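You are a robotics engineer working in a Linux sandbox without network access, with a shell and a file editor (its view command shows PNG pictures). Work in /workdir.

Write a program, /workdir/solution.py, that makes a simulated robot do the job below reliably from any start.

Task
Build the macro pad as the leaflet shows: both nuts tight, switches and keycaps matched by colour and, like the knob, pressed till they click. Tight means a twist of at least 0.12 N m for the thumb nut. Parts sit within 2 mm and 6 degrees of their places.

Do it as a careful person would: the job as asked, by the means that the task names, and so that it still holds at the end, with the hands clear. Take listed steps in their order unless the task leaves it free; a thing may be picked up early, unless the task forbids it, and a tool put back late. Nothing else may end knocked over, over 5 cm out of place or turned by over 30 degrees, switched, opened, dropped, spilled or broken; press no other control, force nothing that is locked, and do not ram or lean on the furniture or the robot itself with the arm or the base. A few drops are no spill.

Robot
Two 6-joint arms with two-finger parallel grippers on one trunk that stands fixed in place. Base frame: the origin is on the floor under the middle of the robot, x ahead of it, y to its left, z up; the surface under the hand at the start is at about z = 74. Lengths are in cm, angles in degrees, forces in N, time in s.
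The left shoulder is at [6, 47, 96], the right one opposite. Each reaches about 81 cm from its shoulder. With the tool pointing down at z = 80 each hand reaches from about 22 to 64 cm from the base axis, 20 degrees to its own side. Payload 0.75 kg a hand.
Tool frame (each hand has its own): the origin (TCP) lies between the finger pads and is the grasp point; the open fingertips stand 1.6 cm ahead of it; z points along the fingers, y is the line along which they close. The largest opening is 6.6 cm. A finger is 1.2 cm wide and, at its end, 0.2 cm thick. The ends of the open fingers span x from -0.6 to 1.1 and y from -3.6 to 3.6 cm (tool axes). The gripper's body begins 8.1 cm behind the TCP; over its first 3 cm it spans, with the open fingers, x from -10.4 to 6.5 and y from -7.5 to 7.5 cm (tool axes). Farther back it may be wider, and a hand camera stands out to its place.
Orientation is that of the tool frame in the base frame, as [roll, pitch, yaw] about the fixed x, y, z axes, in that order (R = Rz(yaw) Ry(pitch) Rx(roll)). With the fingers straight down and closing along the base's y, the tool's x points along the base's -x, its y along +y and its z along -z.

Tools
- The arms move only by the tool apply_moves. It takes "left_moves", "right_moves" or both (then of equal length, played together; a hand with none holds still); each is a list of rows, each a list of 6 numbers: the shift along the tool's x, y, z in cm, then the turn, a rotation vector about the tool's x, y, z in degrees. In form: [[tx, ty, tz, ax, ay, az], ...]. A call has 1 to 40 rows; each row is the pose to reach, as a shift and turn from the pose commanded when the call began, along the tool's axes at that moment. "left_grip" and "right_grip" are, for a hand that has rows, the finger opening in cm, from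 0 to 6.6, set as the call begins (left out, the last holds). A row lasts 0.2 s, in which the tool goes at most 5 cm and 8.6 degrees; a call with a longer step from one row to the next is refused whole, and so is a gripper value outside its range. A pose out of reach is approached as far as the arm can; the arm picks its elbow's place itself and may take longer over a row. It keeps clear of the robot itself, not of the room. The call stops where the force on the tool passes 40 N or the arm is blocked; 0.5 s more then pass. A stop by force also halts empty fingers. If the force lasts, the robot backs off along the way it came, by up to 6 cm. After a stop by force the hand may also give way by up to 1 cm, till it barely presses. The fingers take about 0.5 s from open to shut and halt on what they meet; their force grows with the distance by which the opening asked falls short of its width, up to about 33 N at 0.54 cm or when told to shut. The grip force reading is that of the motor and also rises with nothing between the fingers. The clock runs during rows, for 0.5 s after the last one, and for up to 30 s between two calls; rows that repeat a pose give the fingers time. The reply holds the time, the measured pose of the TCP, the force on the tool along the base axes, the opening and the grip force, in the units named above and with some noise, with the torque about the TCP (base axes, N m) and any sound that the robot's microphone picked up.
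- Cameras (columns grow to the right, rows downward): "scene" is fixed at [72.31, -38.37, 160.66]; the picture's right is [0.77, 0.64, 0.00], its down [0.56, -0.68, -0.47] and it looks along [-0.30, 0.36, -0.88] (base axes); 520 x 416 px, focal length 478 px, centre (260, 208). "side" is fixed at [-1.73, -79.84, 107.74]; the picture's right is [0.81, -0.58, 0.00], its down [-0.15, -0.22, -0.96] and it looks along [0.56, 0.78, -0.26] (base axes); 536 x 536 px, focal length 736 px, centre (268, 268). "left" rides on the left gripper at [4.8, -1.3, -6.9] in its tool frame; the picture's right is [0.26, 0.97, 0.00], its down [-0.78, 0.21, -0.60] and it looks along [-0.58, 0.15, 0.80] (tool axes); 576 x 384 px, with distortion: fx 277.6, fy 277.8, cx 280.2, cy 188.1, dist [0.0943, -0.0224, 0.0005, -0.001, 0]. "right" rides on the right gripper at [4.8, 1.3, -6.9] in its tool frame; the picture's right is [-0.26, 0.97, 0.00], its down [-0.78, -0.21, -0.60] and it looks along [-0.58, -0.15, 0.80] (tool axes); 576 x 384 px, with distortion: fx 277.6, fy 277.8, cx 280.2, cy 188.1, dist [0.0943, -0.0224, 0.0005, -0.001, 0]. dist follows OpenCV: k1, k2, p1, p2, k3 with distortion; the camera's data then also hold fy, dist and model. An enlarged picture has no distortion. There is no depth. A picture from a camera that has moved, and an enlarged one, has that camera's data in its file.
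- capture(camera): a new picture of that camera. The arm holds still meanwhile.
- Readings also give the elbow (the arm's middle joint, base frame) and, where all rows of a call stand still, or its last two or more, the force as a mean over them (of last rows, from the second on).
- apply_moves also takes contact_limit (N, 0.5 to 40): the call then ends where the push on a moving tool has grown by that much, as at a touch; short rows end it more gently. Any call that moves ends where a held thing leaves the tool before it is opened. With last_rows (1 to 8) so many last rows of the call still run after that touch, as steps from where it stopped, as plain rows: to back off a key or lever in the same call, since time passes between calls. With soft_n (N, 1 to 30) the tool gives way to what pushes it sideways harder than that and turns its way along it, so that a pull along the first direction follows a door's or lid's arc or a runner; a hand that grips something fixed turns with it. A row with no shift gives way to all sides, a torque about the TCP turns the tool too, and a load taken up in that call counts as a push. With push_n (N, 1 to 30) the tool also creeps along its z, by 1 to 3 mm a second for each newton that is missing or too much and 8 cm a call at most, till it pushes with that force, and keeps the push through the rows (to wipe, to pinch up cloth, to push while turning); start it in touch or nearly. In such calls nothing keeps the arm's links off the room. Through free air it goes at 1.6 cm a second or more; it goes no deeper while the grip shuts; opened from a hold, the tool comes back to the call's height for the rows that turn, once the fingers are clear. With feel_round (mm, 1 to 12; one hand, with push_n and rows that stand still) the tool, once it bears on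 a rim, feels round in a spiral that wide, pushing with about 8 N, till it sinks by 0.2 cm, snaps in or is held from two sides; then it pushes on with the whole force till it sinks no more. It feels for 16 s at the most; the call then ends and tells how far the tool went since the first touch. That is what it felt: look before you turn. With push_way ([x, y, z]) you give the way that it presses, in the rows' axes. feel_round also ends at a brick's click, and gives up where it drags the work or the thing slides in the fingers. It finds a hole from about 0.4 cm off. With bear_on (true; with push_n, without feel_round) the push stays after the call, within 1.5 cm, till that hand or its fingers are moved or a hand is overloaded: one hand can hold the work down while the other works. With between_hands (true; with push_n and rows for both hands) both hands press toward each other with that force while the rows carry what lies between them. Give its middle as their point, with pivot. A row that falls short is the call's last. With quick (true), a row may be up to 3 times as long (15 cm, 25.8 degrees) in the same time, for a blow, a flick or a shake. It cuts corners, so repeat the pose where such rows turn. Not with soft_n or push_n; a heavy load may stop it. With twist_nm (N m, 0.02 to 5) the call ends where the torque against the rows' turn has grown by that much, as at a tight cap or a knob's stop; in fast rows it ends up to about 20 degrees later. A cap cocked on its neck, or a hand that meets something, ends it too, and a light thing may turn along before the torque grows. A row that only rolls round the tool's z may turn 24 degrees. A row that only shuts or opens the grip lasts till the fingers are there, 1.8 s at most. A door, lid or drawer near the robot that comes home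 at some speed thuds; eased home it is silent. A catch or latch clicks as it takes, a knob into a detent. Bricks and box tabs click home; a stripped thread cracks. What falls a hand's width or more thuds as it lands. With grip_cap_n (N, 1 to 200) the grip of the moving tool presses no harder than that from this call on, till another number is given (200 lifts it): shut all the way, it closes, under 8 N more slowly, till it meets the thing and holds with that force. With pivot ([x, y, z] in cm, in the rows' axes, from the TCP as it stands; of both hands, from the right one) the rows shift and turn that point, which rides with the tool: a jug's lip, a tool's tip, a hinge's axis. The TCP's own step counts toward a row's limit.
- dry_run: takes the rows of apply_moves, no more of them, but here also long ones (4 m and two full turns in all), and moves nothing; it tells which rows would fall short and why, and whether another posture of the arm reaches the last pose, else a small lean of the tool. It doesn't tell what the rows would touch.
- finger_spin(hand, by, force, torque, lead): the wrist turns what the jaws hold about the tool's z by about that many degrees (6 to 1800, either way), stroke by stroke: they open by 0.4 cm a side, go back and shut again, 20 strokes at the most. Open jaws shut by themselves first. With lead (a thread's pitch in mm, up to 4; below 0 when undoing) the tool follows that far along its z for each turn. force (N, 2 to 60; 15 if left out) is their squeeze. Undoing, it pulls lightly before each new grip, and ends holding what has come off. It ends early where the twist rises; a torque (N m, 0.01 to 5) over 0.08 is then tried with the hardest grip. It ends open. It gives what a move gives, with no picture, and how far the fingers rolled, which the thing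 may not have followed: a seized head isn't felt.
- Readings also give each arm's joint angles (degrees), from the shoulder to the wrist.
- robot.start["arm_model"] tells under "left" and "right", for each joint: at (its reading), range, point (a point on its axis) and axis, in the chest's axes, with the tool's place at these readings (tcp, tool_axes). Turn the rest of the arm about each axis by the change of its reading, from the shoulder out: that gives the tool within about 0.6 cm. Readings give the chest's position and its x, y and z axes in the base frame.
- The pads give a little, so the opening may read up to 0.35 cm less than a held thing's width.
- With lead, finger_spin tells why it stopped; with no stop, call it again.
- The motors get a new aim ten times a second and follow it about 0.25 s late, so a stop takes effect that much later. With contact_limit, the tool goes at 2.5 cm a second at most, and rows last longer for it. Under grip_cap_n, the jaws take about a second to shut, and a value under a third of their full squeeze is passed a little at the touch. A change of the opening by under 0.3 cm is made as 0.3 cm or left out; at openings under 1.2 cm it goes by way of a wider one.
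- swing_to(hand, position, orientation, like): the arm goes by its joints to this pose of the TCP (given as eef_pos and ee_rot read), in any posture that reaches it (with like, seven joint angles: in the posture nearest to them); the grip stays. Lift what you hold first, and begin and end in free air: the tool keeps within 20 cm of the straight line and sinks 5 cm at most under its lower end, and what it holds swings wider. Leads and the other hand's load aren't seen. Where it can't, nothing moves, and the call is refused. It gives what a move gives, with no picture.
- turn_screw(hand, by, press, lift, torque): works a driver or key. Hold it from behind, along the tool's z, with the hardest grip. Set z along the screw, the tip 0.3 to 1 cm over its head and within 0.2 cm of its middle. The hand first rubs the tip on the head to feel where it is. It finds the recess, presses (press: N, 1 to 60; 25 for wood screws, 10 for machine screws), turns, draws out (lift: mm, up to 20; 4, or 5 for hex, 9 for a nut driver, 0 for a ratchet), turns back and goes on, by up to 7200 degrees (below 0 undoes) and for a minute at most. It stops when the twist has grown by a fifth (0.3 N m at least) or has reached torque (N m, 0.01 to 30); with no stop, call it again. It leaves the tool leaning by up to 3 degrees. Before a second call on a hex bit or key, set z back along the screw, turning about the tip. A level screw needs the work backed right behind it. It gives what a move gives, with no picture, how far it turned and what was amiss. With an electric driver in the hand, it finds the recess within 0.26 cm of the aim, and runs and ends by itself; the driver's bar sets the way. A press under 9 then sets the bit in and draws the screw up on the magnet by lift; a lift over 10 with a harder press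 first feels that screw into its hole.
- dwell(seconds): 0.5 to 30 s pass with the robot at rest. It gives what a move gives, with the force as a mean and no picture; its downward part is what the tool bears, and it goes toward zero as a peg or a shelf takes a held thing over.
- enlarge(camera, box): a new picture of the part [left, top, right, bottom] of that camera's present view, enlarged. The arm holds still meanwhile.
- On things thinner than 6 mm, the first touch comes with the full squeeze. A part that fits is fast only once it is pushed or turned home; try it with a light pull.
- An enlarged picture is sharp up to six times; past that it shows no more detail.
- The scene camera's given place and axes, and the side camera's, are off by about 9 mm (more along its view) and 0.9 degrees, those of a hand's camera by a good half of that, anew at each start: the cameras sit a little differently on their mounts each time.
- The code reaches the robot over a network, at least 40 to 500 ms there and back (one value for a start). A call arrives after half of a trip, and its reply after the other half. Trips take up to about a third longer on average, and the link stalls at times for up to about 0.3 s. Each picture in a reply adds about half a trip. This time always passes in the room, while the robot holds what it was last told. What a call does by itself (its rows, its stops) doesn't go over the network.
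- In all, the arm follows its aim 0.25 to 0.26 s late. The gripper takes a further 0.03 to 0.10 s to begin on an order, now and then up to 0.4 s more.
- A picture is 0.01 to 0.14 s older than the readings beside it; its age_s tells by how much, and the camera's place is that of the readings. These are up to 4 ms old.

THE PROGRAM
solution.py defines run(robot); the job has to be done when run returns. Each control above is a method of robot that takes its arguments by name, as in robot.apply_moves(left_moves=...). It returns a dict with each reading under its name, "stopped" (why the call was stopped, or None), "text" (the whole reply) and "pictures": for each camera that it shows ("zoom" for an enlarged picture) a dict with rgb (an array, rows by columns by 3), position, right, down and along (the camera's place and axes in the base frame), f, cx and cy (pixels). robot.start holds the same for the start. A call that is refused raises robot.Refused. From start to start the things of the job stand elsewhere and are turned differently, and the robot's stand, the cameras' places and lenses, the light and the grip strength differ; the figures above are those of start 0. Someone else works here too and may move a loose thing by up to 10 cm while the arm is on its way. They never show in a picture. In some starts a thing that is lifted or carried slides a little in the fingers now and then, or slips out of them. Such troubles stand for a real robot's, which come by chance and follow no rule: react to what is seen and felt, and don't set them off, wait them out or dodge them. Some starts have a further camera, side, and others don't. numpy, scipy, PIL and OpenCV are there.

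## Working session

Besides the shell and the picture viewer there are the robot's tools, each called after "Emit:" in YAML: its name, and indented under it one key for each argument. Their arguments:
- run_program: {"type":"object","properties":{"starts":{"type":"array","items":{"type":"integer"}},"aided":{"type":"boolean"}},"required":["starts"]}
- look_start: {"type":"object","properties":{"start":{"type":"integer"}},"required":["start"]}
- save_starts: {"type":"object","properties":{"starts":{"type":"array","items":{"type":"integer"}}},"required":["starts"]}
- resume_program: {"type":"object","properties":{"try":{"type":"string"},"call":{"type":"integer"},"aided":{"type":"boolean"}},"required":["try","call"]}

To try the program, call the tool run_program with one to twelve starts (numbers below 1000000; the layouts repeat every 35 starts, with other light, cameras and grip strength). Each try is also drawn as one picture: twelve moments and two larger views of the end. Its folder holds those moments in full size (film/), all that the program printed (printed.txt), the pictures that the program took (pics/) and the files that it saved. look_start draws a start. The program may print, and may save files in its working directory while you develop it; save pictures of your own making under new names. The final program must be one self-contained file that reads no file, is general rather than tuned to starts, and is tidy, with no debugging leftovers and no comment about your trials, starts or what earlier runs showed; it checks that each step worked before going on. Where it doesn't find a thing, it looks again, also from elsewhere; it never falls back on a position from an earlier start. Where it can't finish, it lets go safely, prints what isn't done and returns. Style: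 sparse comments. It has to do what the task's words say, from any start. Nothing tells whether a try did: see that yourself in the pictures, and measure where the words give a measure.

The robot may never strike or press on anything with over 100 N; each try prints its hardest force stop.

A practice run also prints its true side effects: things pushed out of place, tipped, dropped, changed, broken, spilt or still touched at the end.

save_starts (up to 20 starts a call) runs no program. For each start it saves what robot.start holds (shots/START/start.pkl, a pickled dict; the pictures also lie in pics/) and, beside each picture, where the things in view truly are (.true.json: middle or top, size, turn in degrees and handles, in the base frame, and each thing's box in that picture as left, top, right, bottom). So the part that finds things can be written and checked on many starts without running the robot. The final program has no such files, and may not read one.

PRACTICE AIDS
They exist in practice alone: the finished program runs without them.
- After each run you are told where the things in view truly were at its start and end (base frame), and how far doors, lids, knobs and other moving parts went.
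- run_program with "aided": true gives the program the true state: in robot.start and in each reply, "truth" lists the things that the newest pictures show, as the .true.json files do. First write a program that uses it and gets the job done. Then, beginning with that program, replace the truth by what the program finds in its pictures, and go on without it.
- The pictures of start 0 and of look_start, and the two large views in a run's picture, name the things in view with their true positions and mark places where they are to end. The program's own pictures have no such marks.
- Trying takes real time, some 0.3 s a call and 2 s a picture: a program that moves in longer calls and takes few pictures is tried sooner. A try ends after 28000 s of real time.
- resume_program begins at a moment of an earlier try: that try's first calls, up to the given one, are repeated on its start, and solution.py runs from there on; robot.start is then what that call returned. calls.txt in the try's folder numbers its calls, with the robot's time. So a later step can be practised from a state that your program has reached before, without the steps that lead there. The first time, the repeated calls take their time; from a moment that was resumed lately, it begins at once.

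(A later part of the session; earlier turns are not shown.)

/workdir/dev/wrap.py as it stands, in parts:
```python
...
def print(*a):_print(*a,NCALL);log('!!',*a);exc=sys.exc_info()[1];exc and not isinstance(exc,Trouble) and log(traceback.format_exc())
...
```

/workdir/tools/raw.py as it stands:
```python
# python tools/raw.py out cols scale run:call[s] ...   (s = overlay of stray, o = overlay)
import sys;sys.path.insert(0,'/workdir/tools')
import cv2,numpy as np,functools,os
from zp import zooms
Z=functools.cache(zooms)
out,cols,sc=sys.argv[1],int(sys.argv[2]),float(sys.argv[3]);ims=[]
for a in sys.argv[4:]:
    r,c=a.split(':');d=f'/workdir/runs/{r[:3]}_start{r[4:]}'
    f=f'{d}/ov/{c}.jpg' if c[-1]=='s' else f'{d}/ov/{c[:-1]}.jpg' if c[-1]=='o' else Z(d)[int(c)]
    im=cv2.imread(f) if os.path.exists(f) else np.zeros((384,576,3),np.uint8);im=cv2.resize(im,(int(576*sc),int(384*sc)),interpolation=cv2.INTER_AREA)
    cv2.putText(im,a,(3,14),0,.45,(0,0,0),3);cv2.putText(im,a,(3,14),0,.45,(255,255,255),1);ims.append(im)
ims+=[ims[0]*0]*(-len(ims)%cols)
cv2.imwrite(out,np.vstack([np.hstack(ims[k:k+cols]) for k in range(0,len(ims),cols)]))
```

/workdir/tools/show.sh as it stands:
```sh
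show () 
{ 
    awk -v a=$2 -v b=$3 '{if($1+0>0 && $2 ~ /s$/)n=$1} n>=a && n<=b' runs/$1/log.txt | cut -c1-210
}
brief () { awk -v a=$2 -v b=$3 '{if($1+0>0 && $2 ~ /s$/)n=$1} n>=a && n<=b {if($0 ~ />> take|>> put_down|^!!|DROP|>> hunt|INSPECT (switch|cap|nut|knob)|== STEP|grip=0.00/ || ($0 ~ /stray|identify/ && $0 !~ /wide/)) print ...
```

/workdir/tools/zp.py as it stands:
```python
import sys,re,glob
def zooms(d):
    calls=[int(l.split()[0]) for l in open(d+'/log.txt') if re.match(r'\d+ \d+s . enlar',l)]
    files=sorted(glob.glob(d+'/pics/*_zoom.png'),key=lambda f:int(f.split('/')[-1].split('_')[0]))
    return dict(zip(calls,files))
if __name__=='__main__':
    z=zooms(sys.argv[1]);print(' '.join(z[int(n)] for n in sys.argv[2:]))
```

View /workdir/runs/049_start180/film.png

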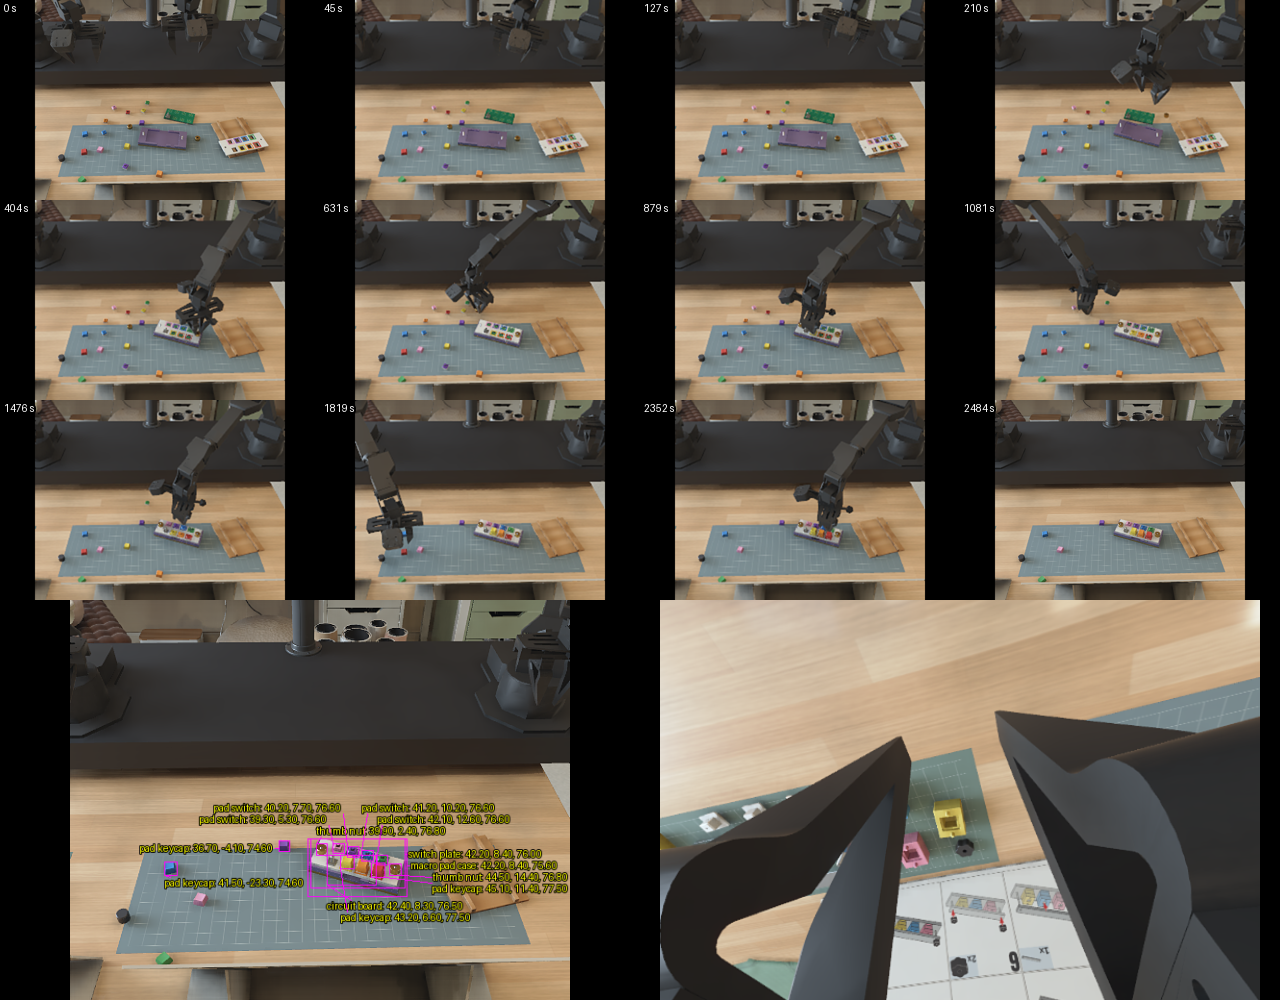

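```bash
cd /workdir && python - <<'E'
import glob,re,numpy as np,collections
H=collections.defaultdict(list)
for d in sorted(glob.glob('runs/049_start*')+glob.glob('runs/039_start*')):
    n=0;name=''
    for l in open(d+'/log.txt'):
        m=re.match(r'(\d+) \d+s ',l)
        if m:n=int(m[1])
        if l.startswith('>> persist'):name=l[11:].split('  ')[0]
        m=re.match(r' +INSPECT (\w+) ([\d.]+) \[(.*)\] ?(clicked)?',l)
        if m and m[1]!='stem' and not(d.endswith('180') and n>1200):
            v=np.array(m[3].split(),float);H[m[1],bool(m[4])].append((v[2],float(m[2]),np.hypot(*v[:2]),np.hypot(*v[3:5]),d[-3:],n,name))
for k,v in H.items():
    a=np.array([x[:4] for x in v]);print(k,len(v),'h',np.percentile(a[:,0],[0,5,50,95,99,100]).round(2),'score',np.percentile(a[:,1],[0,5,50]).round(2),'xy',a[:,2].max().round(2),'tilt',np.percentile(a[:,3],[95,100]).round(1))
    if k[1]:print('   ',[(x[0],*x[4:]) for x in sorted(v)[-6:]])
E
python tools/raw.py view/m.png 2 1.3 049_180:1184o 049_180:1184
```

```text
('board', False) 26 h [0.08 0.1  0.16 0.2  0.2  0.2 ] score [0.31 0.43 0.86] xy 0.09 tilt [1.6 2.7]
('plate', False) 26 h [-0.12  0.    0.05  0.1   0.11  0.11] score [0.28 0.54 0.96] xy 0.14 tilt [1.6 5.5]
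('nut', False) 196 h [-0.09 -0.04  0.2   0.5   0.53  0.53] score [0.72 0.74 0.8 ] xy 0.1 tilt [1.1 1.6]
('switch', False) 174 h [-0.41 -0.31  0.08  0.12  0.13  0.16] score [0.49 0.53 0.69] xy 0.04 tilt [1.9 3.7]
('switch', True) 157 h [-0.11 -0.09 -0.05 -0.01  0.01  0.01] score [0.59 0.61 0.69] xy 0.04 tilt [1.3 1.9]
    [(np.float64(-0.01), '186', 579, 'the red switch'), (np.float64(-0.01), 't82', 864, 'the green switch'), (np.float64(0.01), 't79', 706, 'the pink switch'), (np.float64(0.01), '191', 769, 'the green switch'), (np.float64(0.01), 't84', 845, 'the green switch'), (np.float64(0.01), 't78', 850, 'the green switch')]
('cap', False) 58 h [0.01 0.11 0.18 0.26 0.29 0.3 ] score [0.4  0.61 0.68] xy 0.07 tilt [2.3 4.2]
('cap', True) 155 h [-0.03  0.    0.06  0.18  0.24  0.27] score [0.58 0.63 0.71] xy 0.07 tilt [2.3 3.3]
    [(np.float64(0.2), '190', 1247, 'the purple cap'), (np.float64(0.22), '180', 1123, 'the orange cap'), (np.float64(0.23), '200', 930, 'the red cap'), (np.float64(0.23), '180', 1197, 'the red cap'), (np.float64(0.25), '180', 1107, 'the orange cap'), (np.float64(0.27), '180', 1184, 'the red cap')]
('knob', True) 20 h [-0.04 -0.02  0.01  0.05  0.05  0.05] score [0.55 0.57 0.68] xy 0.04 tilt [1.3 1.7]
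    [(np.float64(0.02), 't79', 1410, 'the knob'), (np.float64(0.03), '200', 1242, 'the knob'), (np.float64(0.03), 't82', 1286, 'the knob'), (np.float64(0.04), 't70', 1285, 'the knob'), (np.float64(0.05), 't83', 1315, 'the knob'), (np.float64(0.05), 't78', 1275, 'the knob')]
('knob', False) 13 h [0.04 0.07 0.12 0.17 0.19 0.19] score [0.52 0.53 0.69] xy 0.06 tilt [1.6 1.6]
```

View /workdir/view/m.png

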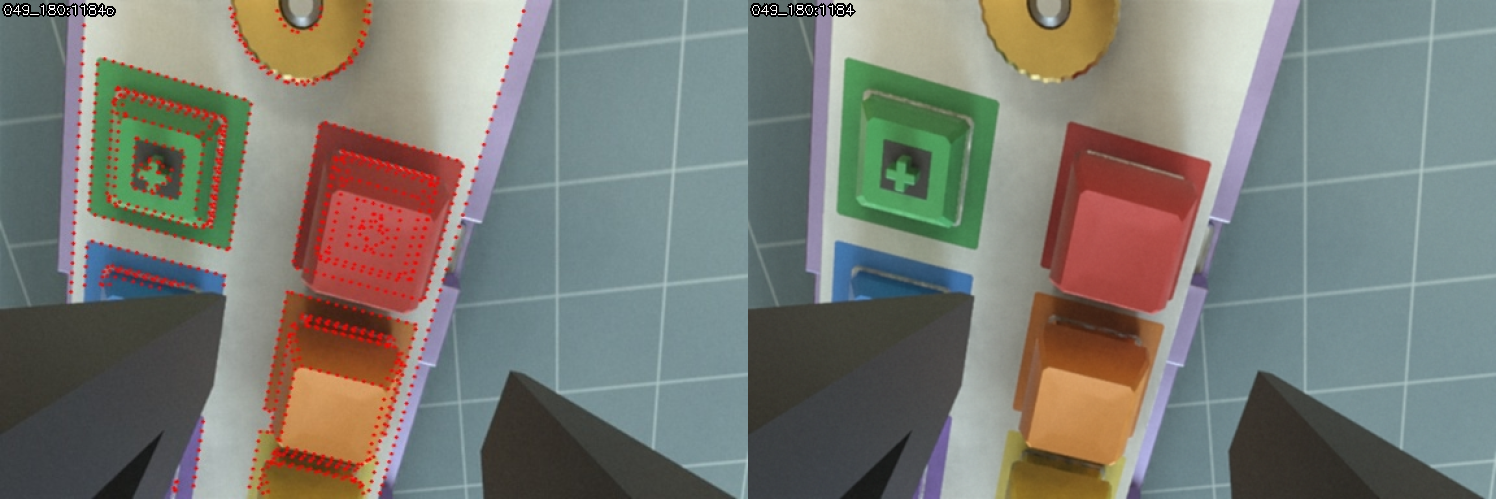

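```bash
cd /workdir && . tools/show.sh; show 049_start205 100 215 | cut -c1-150 | awk '/sink|fit|search|>>|<<|!!|INSPECT|heard|grip=/ || /F\[[-0-9.]+, [-0-9.]+, [0-9][0-9]/' | head -120
```

```text
      fit board 0.87 322 [ 0.03  0.    0.02 -0.04 -0.05  0.03] 
      search case 0.74 138 [-0.01 -0.01  0.01  0.81  0.06 -0.09] 
      fit case 0.74 234 [ 0.    0.    0.01  0.08 -0.1   0.02] 
      sink 0.24 [-0.02 -0.03 -0.24] [-0.02 -0.19 -0.15]
<< offer 
111 195s l apply 2r grip=5.97 -> [47.77, 23.59, 76.82] F[0.0, 0.0, 0.0] Tz0.02 w5.92 g0.0 
      search case 0.91 287 [ 0.02  0.01 -0.04  0.1  -0.21 -0.03] 
      fit case 0.91 472 [-0.    0.   -0.    0.05 -0.04 -0.01] 
   INSPECT board 0.83 [-0.02  0.01  0.15  0.84 -0.71 -0.18] 
<< persist True
>> persist the plate  plate [204]
>> take plate way(left a180 l0 sl0 p1 o6.6 c1.0 None) [204]
115 206s l apply 34r grip=6.60 -> [48.85, 45.93, 83.47] F[5.8, -0.5, -1.6] Tz-0.09 w6.6 g0.1 
116 208s l apply 2r grip=6.60 -> [48.81, 45.96, 83.48] F[0.8, 0.7, -1.9] Tz-0.03 w6.6 g0.0 
      search plate 0.98 527 [ 0.02 -0.    0.04 -0.79 -0.    5.06] 
      fit plate 0.98 879 [ 0.    0.    0.   -0.01  0.    0.  ] 
      sink -0.1 [0.06 0.01 0.1 ] [0.1  0.18 0.08]
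129 223s l apply 3r grip=0.00 -> [48.86, 45.78, 76.42] F[-3.2, -0.1, 1.8] Tz0.01 w5.72 g24.8 
<< take True
>> offer  [220]
      fit plate 0.39 547 [ 0.06 -0.05 -0.15 -0.2   3.05  1.42] 
      search plate 0.71 511 [ 0.73 -0.   -0.58  0.12 -1.68  0.07] 
      search pad 0.72 283 [ 0.06 -0.04  0.11 -0.39 -0.31 -0.14] 
      fit pad 0.72 473 [ 0.   -0.01  0.01 -0.09 -0.09  0.02] 
      sink 1.96 [-0.06  0.03 -1.96] [0.2  0.   0.06]
      sink 1.99 [-0.22  0.09 -1.99] [ 0.03 -0.07 -0.03]
      sink 1.95 [-0.04  0.01 -1.95] [ 0.19  0.11 -0.02]
      sink 1.95 [-0.08 -0.03 -1.95] [ 0.12  0.08 -0.04]
      fit plate 0.72 509 [ 0.02  0.    0.01  0.02 -2.7   0.05] 
      search pad 0.68 277 [ 0.04 -0.02  0.14 -0.52 -0.11  0.01] 
      fit pad 0.68 466 [ 0.01 -0.01  0.02 -0.21  0.06  0.06] 
      sink 1.93 [-0.15  0.09 -1.93] [-0.07 -0.36  0.03]
      sink 1.93 [-0.09  0.01 -1.93] [-0.21  0.04 -0.2 ]
      sink 1.93 [-0.07  0.03 -1.93] [-0.08  0.09  0.12]
      sink 1.93 [-0.07  0.04 -1.93] [ 0.13 -0.2   0.18]
      fit plate 0.7 513 [ 0.01 -0.    0.01 -0.05 -2.3  -0.02] 
      search pad 0.66 285 [ 0.08 -0.11  0.2  -1.27  0.14  0.17] 
      fit pad 0.67 478 [ 0.03 -0.05  0.08 -0.93  0.13  0.31] 
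      sink 1.92 [-0.16  0.08 -1.92] [-0.38 -0.33  0.03]
      sink 1.9 [-0.16  0.04 -1.9 ] [-0.5  -0.35 -0.05]
!! the plate: the plate does not enter its place
>> recover [304]
>> put_down  [306]
      fit plate 0.52 515 [-0.14 -0.    0.03  0.26 -0.48 -0.24] 
      search plate 0.65 532 [-0.68 -0.01  0.13  0.04 -3.89 -0.25] 
199 316s l apply 2r -> [26.09, 43.96, 75.73] F[-9.9, 1.7, 26.3] Tz0.12 w5.72 g25.0 
      sink 0.04 [-0.09  0.12 -0.04] [-0.33  0.35 -0.27]
200 317s l apply 1r -> [26.13, 43.92, 75.74] F[-6.8, 0.7, 15.1] Tz0.15 w5.72 g24.9 
201 318s l apply 2r grip=6.60 -> [25.98, 43.85, 75.72] F[-12.5, 2.0, 21.9] Tz0.34 w6.36 g0.0 
<< put_down 
<< recover 
203 325s l apply 20r grip=6.60 -> [46.97, 24.41, 91.73] F[-5.6, 3.2, -0.6] Tz-0.03 w6.6 g0.1 
      search pad 0.77 867 [-0.08  0.05 -0.01  0.04  0.12 15.64] 
      fit pad 0.77 1439 [ 0.    0.   -0.01  0.07  0.04  0.02] 
205 329s l apply 14r grip=3.00 -> [47.83, 23.47, 84.92] F[-1.1, 0.6, 1.5] Tz0.05 w3.0 g0.1 
      search pad 0.83 182 [ 0.03 -0.03 -0.05 -0.32 -0.18  0.12] 
      fit pad 0.83 303 [-0.   -0.    0.01 -0.17  0.03 -0.02] 
   INSPECT plate 0.28 [ 0.05  0.13 -0.12 -1.49 -0.94 -0.18] 
>> take plate way(left a180 l0 sl0 p1 o6.6 c0.7 None) [332]
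207 333s l apply 17r grip=6.60 -> [26.5, 44.09, 83.0] F[3.9, -1.6, -1.5] Tz0.02 w6.6 g0.1 
      search plate 0.97 526 [-0.09 -0.24 -0.08 -0.6  -0.9   4.94] 
      fit plate 0.97 877 [-0.   -0.   -0.   -0.01 -0.01 -0.  ] 
212 340s l apply 2r -> [26.46, 43.58, 75.6] F[-3.7, 1.4, 16.0] Tz0.0 w6.56 g0.0 
      sink -0.03 [ 0.02 -0.01  0.03] [-0.05 -0.38  0.05]
213 341s l apply 3r grip=0.00 -> [26.45, 43.58, 75.59] F[-3.3, -0.3, 22.5] Tz-0.04 w5.72 g24.6 
<< take True
>> offer  [342]
```

```bash
cd /workdir && . tools/show.sh; show 049_start197 385 425 | cut -c1-190
```

```text
385 697s l apply 5r -> [39.49, 4.48, 81.71] F[-0.9, 0.8, -2.8] Tz-0.06 w2.75 g0.0 
386 697s l enlar camera=left box=[167, 30, 415, 196] 
      search pad 0.91 359 [-0.   -0.02  0.03  0.1   0.19 -0.28] 
      fit pad 0.91 597 [-0.    0.    0.    0.02  0.03 -0.  ] 
   INSPECT nut 0.77 [-0.05 -0.05  0.19  0.58 -0.7  -0.02] 
>> stroke   [693]
387 705s l apply 34r grip=2.80 -> [39.9, 4.55, 80.87] F[1.3, -1.2, 1.1] Tz-0.01 w2.75 g0.2 
388 708s l apply 14r grip=2.80 -> [40.12, 4.63, 80.68] F[1.6, -2.2, 1.1] Tz0.01 w2.75 g0.0 
389 710s l apply 7r -> [40.04, 4.73, 79.03] F[-1.4, 1.7, 1.6] Tz0.02 w2.75 g0.1 
390 711s l apply 2r -> [40.11, 4.69, 78.85] F[0.0, 0.9, 1.2] Tz-0.02 w2.75 g0.0 
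391 712s l apply 2r -> [40.02, 4.65, 78.67] F[-1.3, 0.6, 1.5] Tz-0.08 w2.75 g0.0 
392 713s l apply 2r -> [40.0, 4.66, 78.64] F[-1.1, 2.4, 0.8] Tz-0.07 w2.75 g0.1 
      sink 0.12 [ 0.04  0.04 -0.12] [ 0.1  -0.39  0.15]
393 714s l apply 2r grip=0.00 -> [40.0, 4.64, 78.63] F[-1.2, -0.6, 4.6] Tz0.02 w1.68 g27.2 
394 726s l apply twist_nm=0.12 33r -> [39.7, 4.26, 78.56] F[4.6, -4.8, -1.7] Tz0.07 w1.68 g26.9 
395 728s l apply 2r grip=2.80 -> [39.63, 4.26, 78.55] F[1.0, -0.5, -1.6] Tz0.05 w2.78 g0.1 
<< stroke False
>> stroke   [725]
396 732s l apply quick=True 19r -> [40.24, 4.82, 78.57] F[5.2, -4.8, -2.2] Tz-0.05 w2.78 g0.1 
397 733s l apply 2r -> [40.11, 4.68, 78.58] F[0.7, 0.2, -0.4] Tz0.06 w2.78 g0.1 
      sink 0.12 [-0.06  0.01 -0.12] [ 0.18 -0.12 -0.05]
398 734s l apply 2r grip=0.00 -> [40.03, 4.68, 78.57] F[-2.3, 4.3, -0.3] Tz0.04 w1.65 g26.4 
399 746s l apply twist_nm=0.12 33r -> [39.7, 4.23, 78.48] F[3.3, -4.9, -1.6] Tz0.03 w1.65 g27.0 
400 747s l apply 2r grip=2.80 -> [39.7, 4.23, 78.5] F[2.8, -3.0, -2.3] Tz0.07 w2.75 g0.1 
<< stroke False
>> stroke   [752]
401 752s l apply quick=True 19r -> [40.15, 4.8, 78.45] F[1.8, -3.2, -1.6] Tz-0.05 w2.75 g0.1 
402 752s l apply 2r -> [40.09, 4.72, 78.46] F[-0.2, 1.0, -0.9] Tz0.02 w2.75 g0.0 
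      sink 0.06 [-0.04 -0.04 -0.06] [ 0.17 -0.01  0.27]
403 754s l apply 2r grip=0.00 -> [40.1, 4.7, 78.46] F[0.6, -0.9, -0.1] Tz0.11 w1.68 g27.3 
404 764s l apply twist_nm=0.12 33r -> [39.08, 4.08, 78.43] F[1.7, -3.6, 1.3] Tz0.23 w1.62 g26.5 
405 765s l apply 3r -> [39.04, 4.12, 78.41] F[-8.5, 8.6, 3.4] Tz0.21 w1.62 g26.9 
406 767s l apply 3r -> [38.98, 3.92, 78.42] F[0.9, -1.6, -0.4] Tz0.0 w0.0 g21.2 stopped in row 3 (left hand): the held thing left the tool; the commanded pose is now the 
!! nut 2: stopped in row 3 (left hand): the held thing left the tool; the commanded pose is now the 
>> recover [777]
407 768s l apply 1r -> [38.97, 3.93, 78.42] F[-0.5, -0.1, -0.6] Tz-0.05 w0.0 g21.8 
408 769s l apply 2r grip=2.60 -> [38.9, 4.0, 78.41] F[-2.7, 3.1, -0.2] Tz-0.03 w2.61 g0.0 
409 771s l apply 7r -> [38.8, 4.12, 82.0] F[-0.5, 0.4, -2.1] Tz-0.04 w2.61 g0.1 
<< recover 
410 777s l apply 25r grip=6.60 -> [42.35, 10.35, 92.45] F[6.3, -6.0, 0.0] Tz-0.07 w6.61 g0.1 
411 777s l enlar camera=left box=[130, 0, 433, 202] 
      search pad 0.43 693 [-0.16  0.32  0.18  0.22  0.48 18.04] 
      fit pad 0.78 1149 [-0.    0.15 -0.13  0.08 -0.65  1.67] 
412 780s l apply 14r grip=3.00 -> [40.62, 3.5, 82.56] F[-4.8, 5.4, 0.1] Tz0.06 w2.99 g0.0 
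413 780s l enlar camera=left box=[167, 24, 403, 182] 
      search pad 0.91 375 [-0.   -0.08 -0.   -0.13  0.21  0.17] 
      fit pad 0.91 625 [-0.   -0.    0.   -0.03  0.03  0.  ] 
   INSPECT nut 0.73 [-0.05 -0.06  0.02  0.41 -0.5  -0.3 ] 
414 780s l enlar camera=left box=[166, 24, 402, 181] 
      search pad 0.91 376 [-0.01 -0.01  0.01 -0.1   0.16  0.01] 
      fit pad 0.91 630 [-0.    0.    0.    0.    0.05 -0.  ] 
   INSPECT nut 0.73 [-0.05 -0.06  0.02  0.48 -0.5  -0.2 ] 
>> stroke   [786]
415 788s l apply 34r grip=2.80 -> [40.78, 4.37, 80.8] F[-3.0, 4.1, 1.0] Tz-0.03 w2.7 g0.1 
416 791s l apply 8r grip=2.80 -> [40.97, 4.21, 80.51] F[0.0, 0.3, 1.3] Tz-0.05 w2.7 g0.1 
417 793s l apply 7r -> [40.7, 4.54, 78.53] F[-3.5, 4.1, 1.5] Tz-0.02 w2.7 g0.1 
418 794s l apply 2r -> [40.86, 4.35, 78.55] F[-0.4, 1.0, -0.1] Tz0.01 w2.7 g0.1 
419 795s l apply 2r -> [40.91, 4.35, 78.44] F[-1.2, 3.5, 1.7] Tz0.05 w2.7 g0.1 
      sink 0.1 [-0.05  0.06 -0.1 ] [-0.24 -0.22 -0.08]
420 796s l apply 2r grip=0.00 -> [40.89, 4.33, 78.43] F[-2.6, 4.0, 2.3] Tz-0.11 w1.68 g26.9 
421 798s l apply twist_nm=0.12 33r -> [40.98, 4.32, 78.43] F[1.4, -0.7, 1.4] Tz-0.17 w1.68 g27.3 stopped in row 5 (left hand): the torque grew by the amount asked; the commanded pose is n
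422 799s l apply 3r -> [40.99, 4.3, 78.4] F[-3.8, 1.2, 4.6] Tz0.21 w1.65 g27.1 
423 800s l apply 3r -> [41.01, 4.3, 78.38] F[-4.3, 2.3, 7.6] Tz0.19 w1.68 g27.0 
424 802s l apply 3r -> [41.06, 4.32, 78.33] F[-6.2, 6.8, 7.7] Tz0.15 w1.68 g26.4 
425 803s l apply 3r -> [41.07, 4.29, 78.32] F[-0.4, -1.3, 4.5] Tz0.13 w1.68 g27.1 
```

```bash
cd /workdir && . tools/show.sh; show 049_start197 426 450 | cut -c1-150; show 049_start205 129 140 | cut -c1-150;  show 049_start205 450 575 | cut -c1-150 | awk '/sink|fit|search|identify|stray|>>|<<|!!|INSPECT|heard|grip=|enlar/' | head -90
```

```text
426 804s l apply 3r -> [41.09, 4.28, 78.31] F[-3.1, 2.7, 4.5] Tz0.08 w1.68 g26.8 
427 805s l apply 3r -> [41.13, 4.26, 78.29] F[-2.7, 3.0, 8.5] Tz0.14 w1.65 g26.9 
428 806s l apply 3r -> [41.16, 4.27, 78.3] F[-6.1, 6.0, 1.5] Tz0.2 w1.68 g26.3 
429 808s l apply 3r -> [41.19, 4.21, 78.26] F[-0.4, -1.4, 5.1] Tz0.15 w1.68 g26.7 
430 809s l apply 2r grip=2.80 -> [41.33, 4.16, 78.24] F[-0.7, 1.2, 0.7] Tz0.0 w2.78 g0.0 
<< stroke True
431 810s l apply 5r -> [41.14, 4.51, 80.71] F[0.9, -0.6, -2.1] Tz-0.07 w2.78 g0.1 
432 810s l enlar camera=left box=[142, 31, 408, 208] 
      search pad 0.86 324 [-0.01  0.06  0.05 -0.07  0.35  0.19] 
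      fit pad 0.86 539 [-0.   -0.    0.   -0.02  0.08  0.  ] 
   INSPECT nut 0.78 [-0.04 -0.07  0.06  0.88 -0.99  0.28] 
<< persist True
>> persist the yellow switch  switch yellow  [818]
>> take yellow switch way(left a270 l15 sl15 p0 o2.9 c1.6 [49. 21.]) [818]
433 818s l apply 30r grip=2.86 -> [52.61, 8.19, 80.41] F[-1.0, 0.4, 1.1] Tz0.02 w2.78 g0.1 
434 818s l enlar camera=left box=[193, 59, 359, 170] 
      identify switch 0.76 377 [-0.07  0.   -0.01  0.59  0.05 10.62] [ 0.08 -0.85]
      stray yellow switch 0.77 [52.22  7.42 74.61] tilt 1 
435 821s l apply 11r -> [52.84, 6.81, 76.73] F[-6.2, 5.3, 1.3] Tz-0.05 w2.78 g0.1 
436 822s l apply 2r -> [52.78, 6.69, 76.79] F[-2.7, 1.4, 0.2] Tz0.01 w2.78 g0.1 
437 823s l apply 2r -> [52.83, 6.49, 76.83] F[1.3, -1.4, 1.8] Tz0.01 w2.78 g0.0 
438 824s l apply 2r -> [52.76, 6.53, 76.67] F[-1.8, 0.6, 1.1] Tz0.0 w2.78 g0.0 
439 825s l apply 2r -> [52.78, 6.52, 76.6] F[-1.6, 0.9, 1.9] Tz0.04 w2.78 g0.0 
440 826s l apply 2r -> [52.7, 6.63, 76.23] F[-5.0, 3.8, 2.1] Tz-0.01 w2.78 g0.1 
441 827s l apply 2r -> [52.73, 6.56, 76.13] F[-1.7, 1.4, 1.5] Tz0.0 w2.78 g0.0 
      sink 0.04 [-0.06  0.06 -0.04] [-0.33  0.65  0.28]
442 829s l apply 3r grip=0.00 -> [52.74, 6.56, 76.12] F[-2.8, 1.0, 4.0] Tz0.03 w1.45 g26.3 
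443 830s l apply 5r -> [52.68, 6.59, 78.74] F[1.5, -1.0, -2.9] Tz-0.06 w1.45 g27.3 
<< take True
>> put_down  [831]
444 835s l apply 18r -> [49.87, 20.35, 79.22] F[1.6, -0.3, 1.8] Tz-0.01 w1.45 g26.5 
445 835s l enlar camera=left box=[209, 104, 357, 203] 
      fit switch 0.74 510 [ 0.03  0.01 -0.01 -0.06  1.41 -0.05] 
446 837s l apply 6r -> [49.74, 20.33, 76.65] F[1.4, -1.1, 1.7] Tz0.0 w1.45 g27.2 
447 838s l apply 2r -> [49.68, 20.36, 76.49] F[-1.0, 0.8, 1.5] Tz-0.02 w1.45 g27.3 
448 839s l apply 2r -> [49.63, 20.4, 76.27] F[-1.6, 0.7, 1.6] Tz-0.03 w1.45 g26.6 
449 840s l apply 2r -> [49.75, 20.43, 76.06] F[-0.9, 0.9, 1.4] Tz-0.03 w1.45 g27.2 
450 841s l apply 2r -> [49.73, 20.46, 76.01] F[-2.0, 1.3, 3.7] Tz0.0 w1.45 g27.7 
129 223s l apply 3r grip=0.00 -> [48.86, 45.78, 76.42] F[-3.2, -0.1, 1.8] Tz0.01 w5.72 g24.8 
130 224s l apply 5r -> [48.86, 45.76, 79.22] F[2.1, 0.4, -3.1] Tz0.02 w5.72 g24.5 
<< take True
>> offer  [220]
131 228s l apply 16r -> [40.13, 24.89, 81.35] F[5.1, -2.3, -2.9] Tz-0.06 w5.72 g24.9 
132 228s l enlar camera=left box=[0, 0, 576, 384] 
      fit plate 0.39 547 [ 0.06 -0.05 -0.15 -0.2   3.05  1.42] 
      search plate 0.71 511 [ 0.73 -0.   -0.58  0.12 -1.68  0.07] 
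133 228s l enlar camera=left box=[0, 0, 556, 371] 
      search pad 0.72 283 [ 0.06 -0.04  0.11 -0.39 -0.31 -0.14] 
      fit pad 0.72 473 [ 0.   -0.01  0.01 -0.09 -0.09  0.02] 
134 231s l apply 7r -> [47.54, 24.28, 81.32] F[-4.6, 2.5, 1.3] Tz0.05 w5.72 g25.2 
135 233s l apply 6r -> [47.8, 24.87, 79.5] F[-0.3, -0.6, 0.5] Tz-0.01 w5.72 g24.8 
136 234s l apply 2r -> [47.88, 24.85, 79.37] F[-3.9, 2.2, 2.8] Tz-0.01 w5.72 g24.9 
137 235s l apply 2r -> [47.87, 24.87, 79.34] F[2.3, -1.1, -0.7] Tz0.04 w5.72 g25.3 
138 236s l apply 2r -> [47.86, 24.88, 79.32] F[-3.2, 1.1, 3.9] Tz0.0 w5.72 g24.3 
139 237s l apply 2r -> [47.85, 24.87, 79.26] F[-3.9, 1.9, 5.1] Tz0.07 w5.72 g24.9 
140 238s l apply 2r -> [47.86, 24.86, 79.26] F[-4.3, 1.9, 6.3] Tz0.08 w5.72 g25.2 
      sink 1.96 [-0.06  0.03 -1.96] [0.2  0.   0.06]
450 880s l apply 19r grip=6.60 -> [30.36, 19.9, 102.12] F[3.4, -3.6, 0.1] Tz0.05 w6.6 g0.0 
451 880s l enlar camera=left box=[184, 0, 376, 128] 
452 883s l apply 9r grip=6.60 -> [40.14, 19.42, 102.1] F[-4.9, 3.4, -2.3] Tz0.06 w6.6 g0.1 
453 883s l enlar camera=left box=[184, 0, 376, 128] 
454 887s l apply 15r grip=6.60 -> [40.25, 46.15, 102.87] F[5.0, -1.1, 1.4] Tz0.08 w6.6 g0.0 
455 887s l enlar camera=left box=[184, 0, 376, 128] 
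456 890s l apply 9r grip=6.60 -> [51.32, 46.19, 102.31] F[-6.8, 0.3, -2.4] Tz0.08 w6.6 g0.1 
457 890s l enlar camera=left box=[184, 0, 376, 128] 
458 894s l apply 18r grip=6.60 -> [17.86, 46.02, 102.88] F[1.7, 1.2, 1.9] Tz-0.07 w6.6 g0.0 
459 894s l enlar camera=left box=[184, 0, 376, 128] 
460 897s l apply 9r grip=6.60 -> [28.62, 45.17, 102.29] F[-3.4, 1.3, -1.3] Tz-0.08 w6.6 g0.1 
461 897s l enlar camera=left box=[184, 0, 376, 128] 
462 902s l apply 18r grip=6.60 -> [39.21, 13.43, 102.0] F[-5.5, 3.8, -3.1] Tz-0.06 w6.6 g0.0 
463 902s l enlar camera=left box=[184, 0, 376, 128] 
464 904s l apply 9r grip=6.60 -> [47.69, 14.28, 102.15] F[-6.4, 4.3, -2.4] Tz0.03 w6.6 g0.1 
465 904s l enlar camera=left box=[184, 0, 376, 128] 
<< survey 
>> take yellow switch way(left a0 l0 sl0 p1 o2.9 c0.5 None) [942]
466 910s l apply 16r grip=2.86 -> [38.39, 13.11, 80.57] F[1.4, -0.4, 0.7] Tz-0.03 w2.88 g0.0 
467 910s l enlar camera=left box=[216, 32, 384, 144] 
      identify switch 0.75 404 [-0.02  0.04 -0.1   0.45  0.24 86.28] [ 0.07 -0.84]
      stray yellow switch 0.75 [37.3  13.19 74.61] tilt 1 
      sink 0.06 [-0.   -0.09 -0.06] [-0.11 -0.01 -0.21]
470 916s l apply 3r grip=0.00 -> [38.02, 13.57, 75.99] F[-1.6, 1.5, 4.0] Tz0.03 w1.46 g24.9 
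<< take True
>> offer  [951]
473 924s l enlar camera=left box=[220, 90, 363, 185] 
      fit switch 0.75 501 [-0.    0.01 -0.06 -0.08  0.86  0.21] 
474 924s l enlar camera=left box=[160, 13, 418, 185] 
      search pad 0.94 461 [-0.01 -0.02  0.01  0.14  0.03  0.17] 
      fit pad 0.94 766 [ 0.    0.    0.    0.02 -0.    0.  ] 
      sink 0.49 [-0.15  0.17 -0.49] [ 0.33 -0.04  0.09]
      sink 0.45 [-0.1   0.1  -0.45] [ 0.31 -0.09 -0.01]
      sink 0.48 [-0.11  0.07 -0.48] [ 0.11  0.36 -0.05]
      sink 0.5 [ 0.02 -0.08 -0.5 ] [-0.05  0.   -0.05]
512 968s l enlar camera=left box=[221, 89, 363, 184] 
      fit switch 0.74 502 [ 0.    0.   -0.01  0.02  0.13  0.01] 
513 968s l enlar camera=left box=[165, 13, 420, 183] 
      search pad 0.94 461 [-0.04 -0.   -0.    0.09  0.06  0.03] 
      fit pad 0.94 772 [-0.  0.  0.  0.  0.  0.] 
      sink 0.49 [-0.1  -0.03 -0.49] [ 0.32  0.43 -0.01]
      sink 0.4 [-0.07  0.03 -0.4 ] [-0.36  0.15  0.11]
      sink 0.47 [-0.05  0.03 -0.47] [-0.39 -0.33 -0.01]
      sink 0.46 [-0.06  0.03 -0.46] [-0.18  0.06  0.08]
542 1002s l enlar camera=left box=[221, 89, 363, 184] 
      fit switch 0.75 499 [ 0.   -0.    0.    0.01  0.08  0.03] 
543 1002s l enlar camera=left box=[160, 6, 417, 178] 
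      search pad 0.94 475 [ 0.03  0.02  0.01  0.11  0.02 -0.01] 
      fit pad 0.94 793 [ 0.    0.    0.    0.02 -0.01  0.  ] 
      sink 0.47 [ 0.08 -0.06 -0.47] [-0.12 -0.15 -0.03]
      sink 0.46 [-0.06  0.03 -0.46] [0.3  0.25 0.03]
!! the yellow switch: the yellow switch does not enter its place
>> recover [1066]
>> put_down  [1070]
563 1028s l enlar camera=left box=[221, 89, 363, 184] 
      fit switch 0.79 498 [ 0.    0.   -0.   -0.05 -0.04 -0.05] 
      sink 0.05 [ 0.07 -0.03 -0.05] [-0.18 -0.25 -0.13]
569 1035s l apply 2r grip=2.81 -> [37.51, 13.02, 76.0] F[0.9, -0.3, -0.8] Tz-0.02 w2.76 g0.1 
<< put_down 
<< recover 
571 1041s l apply 15r grip=6.60 -> [47.46, 24.8, 91.87] F[-0.6, -0.7, -2.1] Tz0.09 w6.56 g0.1 
572 1041s l enlar camera=left box=[128, 0, 431, 201] 
      search pad 0.9 731 [ 0.    0.01  0.    0.45  0.25 15.99] 
      fit pad 0.9 1216 [-0.    0.01 -0.    0.2   0.05  0.  ] 
573 1045s l apply 14r grip=3.00 -> [49.57, 22.06, 82.14] F[-4.5, 3.1, 0.6] Tz0.07 w2.96 g0.1 
574 1045s l enlar camera=left box=[172, 15, 403, 169] 
      search pad 0.93 567 [-0.03  0.02  0.01  0.08  0.02  0.1 ] 
      fit pad 0.93 947 [ 0.    0.    0.    0.01 -0.01  0.  ] 
   INSPECT switch 0.5 [-0.02  0.   -0.41 -0.52  3.61  0.54] 
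   INSPECT stem 0.29 [ 0.    0.    0.02  1.01 -0.03  0.05] 
>> take yellow switch way(left a0 l0 sl0 p1 o2.9 c0.0 None) [1088]
575 1049s l apply 14r grip=2.86 -> [37.66, 12.88, 80.58] F[2.1, -1.7, -1.6] Tz-0.09 w2.96 g0.1 
```

```bash
cd /workdir && python - <<'E'
import glob,re,numpy as np
for d in sorted(glob.glob('runs/049_start*')):
    n=0;name='';ino=False;out=[]
    for l in open(d+'/log.txt'):
        m=re.match(r'(\d+) \d+s ',l)
        if m:n=int(m[1])
        if l.startswith('>> persist'):name=l[11:].split('  ')[0].replace('the ','');ino=False
        if l.startswith('>> offer'):ino=True;out.append(f'| {"".join(w[0] for w in name.split())}')
        if l.startswith(('<< offer','!!')):ino=False
        m=re.match(r' +sink ([-\d.]+) ',l)
        if m and ino:out.append(m[1].replace('0.','.'))
    print(d[-3:],*out)
E
python tools/raw.py view/m.png 3 0.9 049_205:132o 049_205:473o 049_205:474o 049_205:512o 049_205:513o 049_205:574o
```

```text
180 | b .77 .8 .81 .82 .24 | p 1.68 .2 | n1 .12 | n2 .1 | ys .45 .46 .45 .07 | os .46 .4 .42 .12 | rs .08 | ps .14 | ps .08 | bs .11 | gs .39 .47 .46 .34 .45 .08 | yc .17 | oc .16 | rc .22
185 | b .21 | p .18 | n1 .08 | n2 .66 .57 .54 .12 | ys .43 .42 .37 .16 | os .22 | rs .26 | ps .32 | ps .31 | bs .2 | gs .21 | yc .16 | oc .22 | rc .23 | pc .28 .17 | pc .23 | bc .12 | gc .14 | k .11
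186 | b .29 | p .21 | n1 .13 | n2 .11 | ys .45 .08 | os .37 .19 | rs .22 | ps .35 .18 | ps .15 | bs .12 | gs .12 | yc .26 | oc .14 | rc .14 | pc .25 | pc .14 | bc .16 | gc .14 | k 1.19 1.34 1.24 .08
190 | b .8 .24 | p .18 | n1 .54 .53 .55 .13 | n2 .52 .48 .61 .07 | ys .15 | os .21 | rs .18 | ps .17 | ps .13 | bs .16 | gs .1 | yc .28 .28 .43 .17 | oc .17 | rc .17 | pc .17 | pc .17 | bc .18 | gc .27 .29 .2 | k .09
191 | b .21 | p .18 | n1 .53 .51 .59 .63 .11 | n2 .07 | ys .13 | os .1 | rs .18 | ps .08 | ps .33 .07 | bs .06 | gs .11 | yc .29 .17 | oc .24 | rc .25 | pc .17 | pc .15 | bc .26 | gc .18 | k 1.18 1.21 .1
194 | b .24 | p .22 | n1 .13 | n2 .15 | ys .07 | os .36 .35 .44 .38 .4 .43 .47 .08 | rs .36 .5 .1 | ps .14 | ps .08 | bs .12 | gs .12 | yc .26 | oc .15 | rc .2 | pc .19 | pc .2 | bc .16 | gc .27 .27 .27 .18 | k .08
197 | b .54 .54 .23 | p .17 | n1 .53 .11 | n2 .11 | ys .08 | os .07 | rs .12 | ps .17 | ps .07 | bs .13 | gs .43 .07 | yc .17 | oc .14 | rc .15 | pc .18 | pc .14 | bc .14 | gc .13 | k 1.33 1.27 1.36 .11
200 | b .25 | p .23 | n1 .15 | n2 .61 .57 .64 .14 | ys .14 | os .48 .13 | rs .11 | ps .11 | ps .07 | bs .11 | gs .09 | yc .18 | oc .18 | rc .28 .19 | pc .17 | pc .26 | bc .26 | gc .19 | k .1
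201 | b .21 | p .18 | n1 .58 .09 | n2 .14 | ys .4 .49 .09 | os .13 | rs .4 .38 .48 .11 | ps .12 | ps .11 | bs .12 | gs .13 | yc .17 | oc .25 | rc .18 | pc .2 | pc .18 | bc .31 .3 .42 .2 | gc .16 | k .08
202 | b .18 | p .17 | n1 .1 | n2 .51 .5 .12 | ys .06 | os .18 | rs .14 | ps .08 | ps .2 | bs .19 | gs .23 | yc .26 | oc .17 | rc .18 | pc .26 | pc .26 | bc .16 | gc .16 | k .11
204 | b .24 | p .15 | n1 .13 | n2 .5 .5 .45 .08 | ys .38 .34 .35 .08 | os .12 | rs .1 | ps .46 .47 .47 .45 .18 | ps .36 .07 | bs .08 | gs .12 | yc .15 | oc .17 | rc .18 | pc .25 | pc .17 | bc .28 .24 | gc .17 | k 1.2 .1
205 | b .24 | p 1.96 1.99 1.95 1.95 1.93 1.93 1.93 1.93 1.92 1.9 | p .15 | n1 .54 .15 | n2 .11 | ys .49 .45 .48 .5 .49 .4 .47 .46 .47 .46 | ys .46 .37 .08 | os .48 .42 .49 .47 .46 .48 .47 .46 .47 .44 | os .08 | rs .4 .09 | ps .07 | ps .34 .36 .39 .36 .1 | bs .34 .35 .47 .08 | gs | gs | gs .07 | yc .38 .18 | oc .23 | rc .27 .17 | pc .25 | pc .37 .15 | bc .26 | gc .14 | k .12
```

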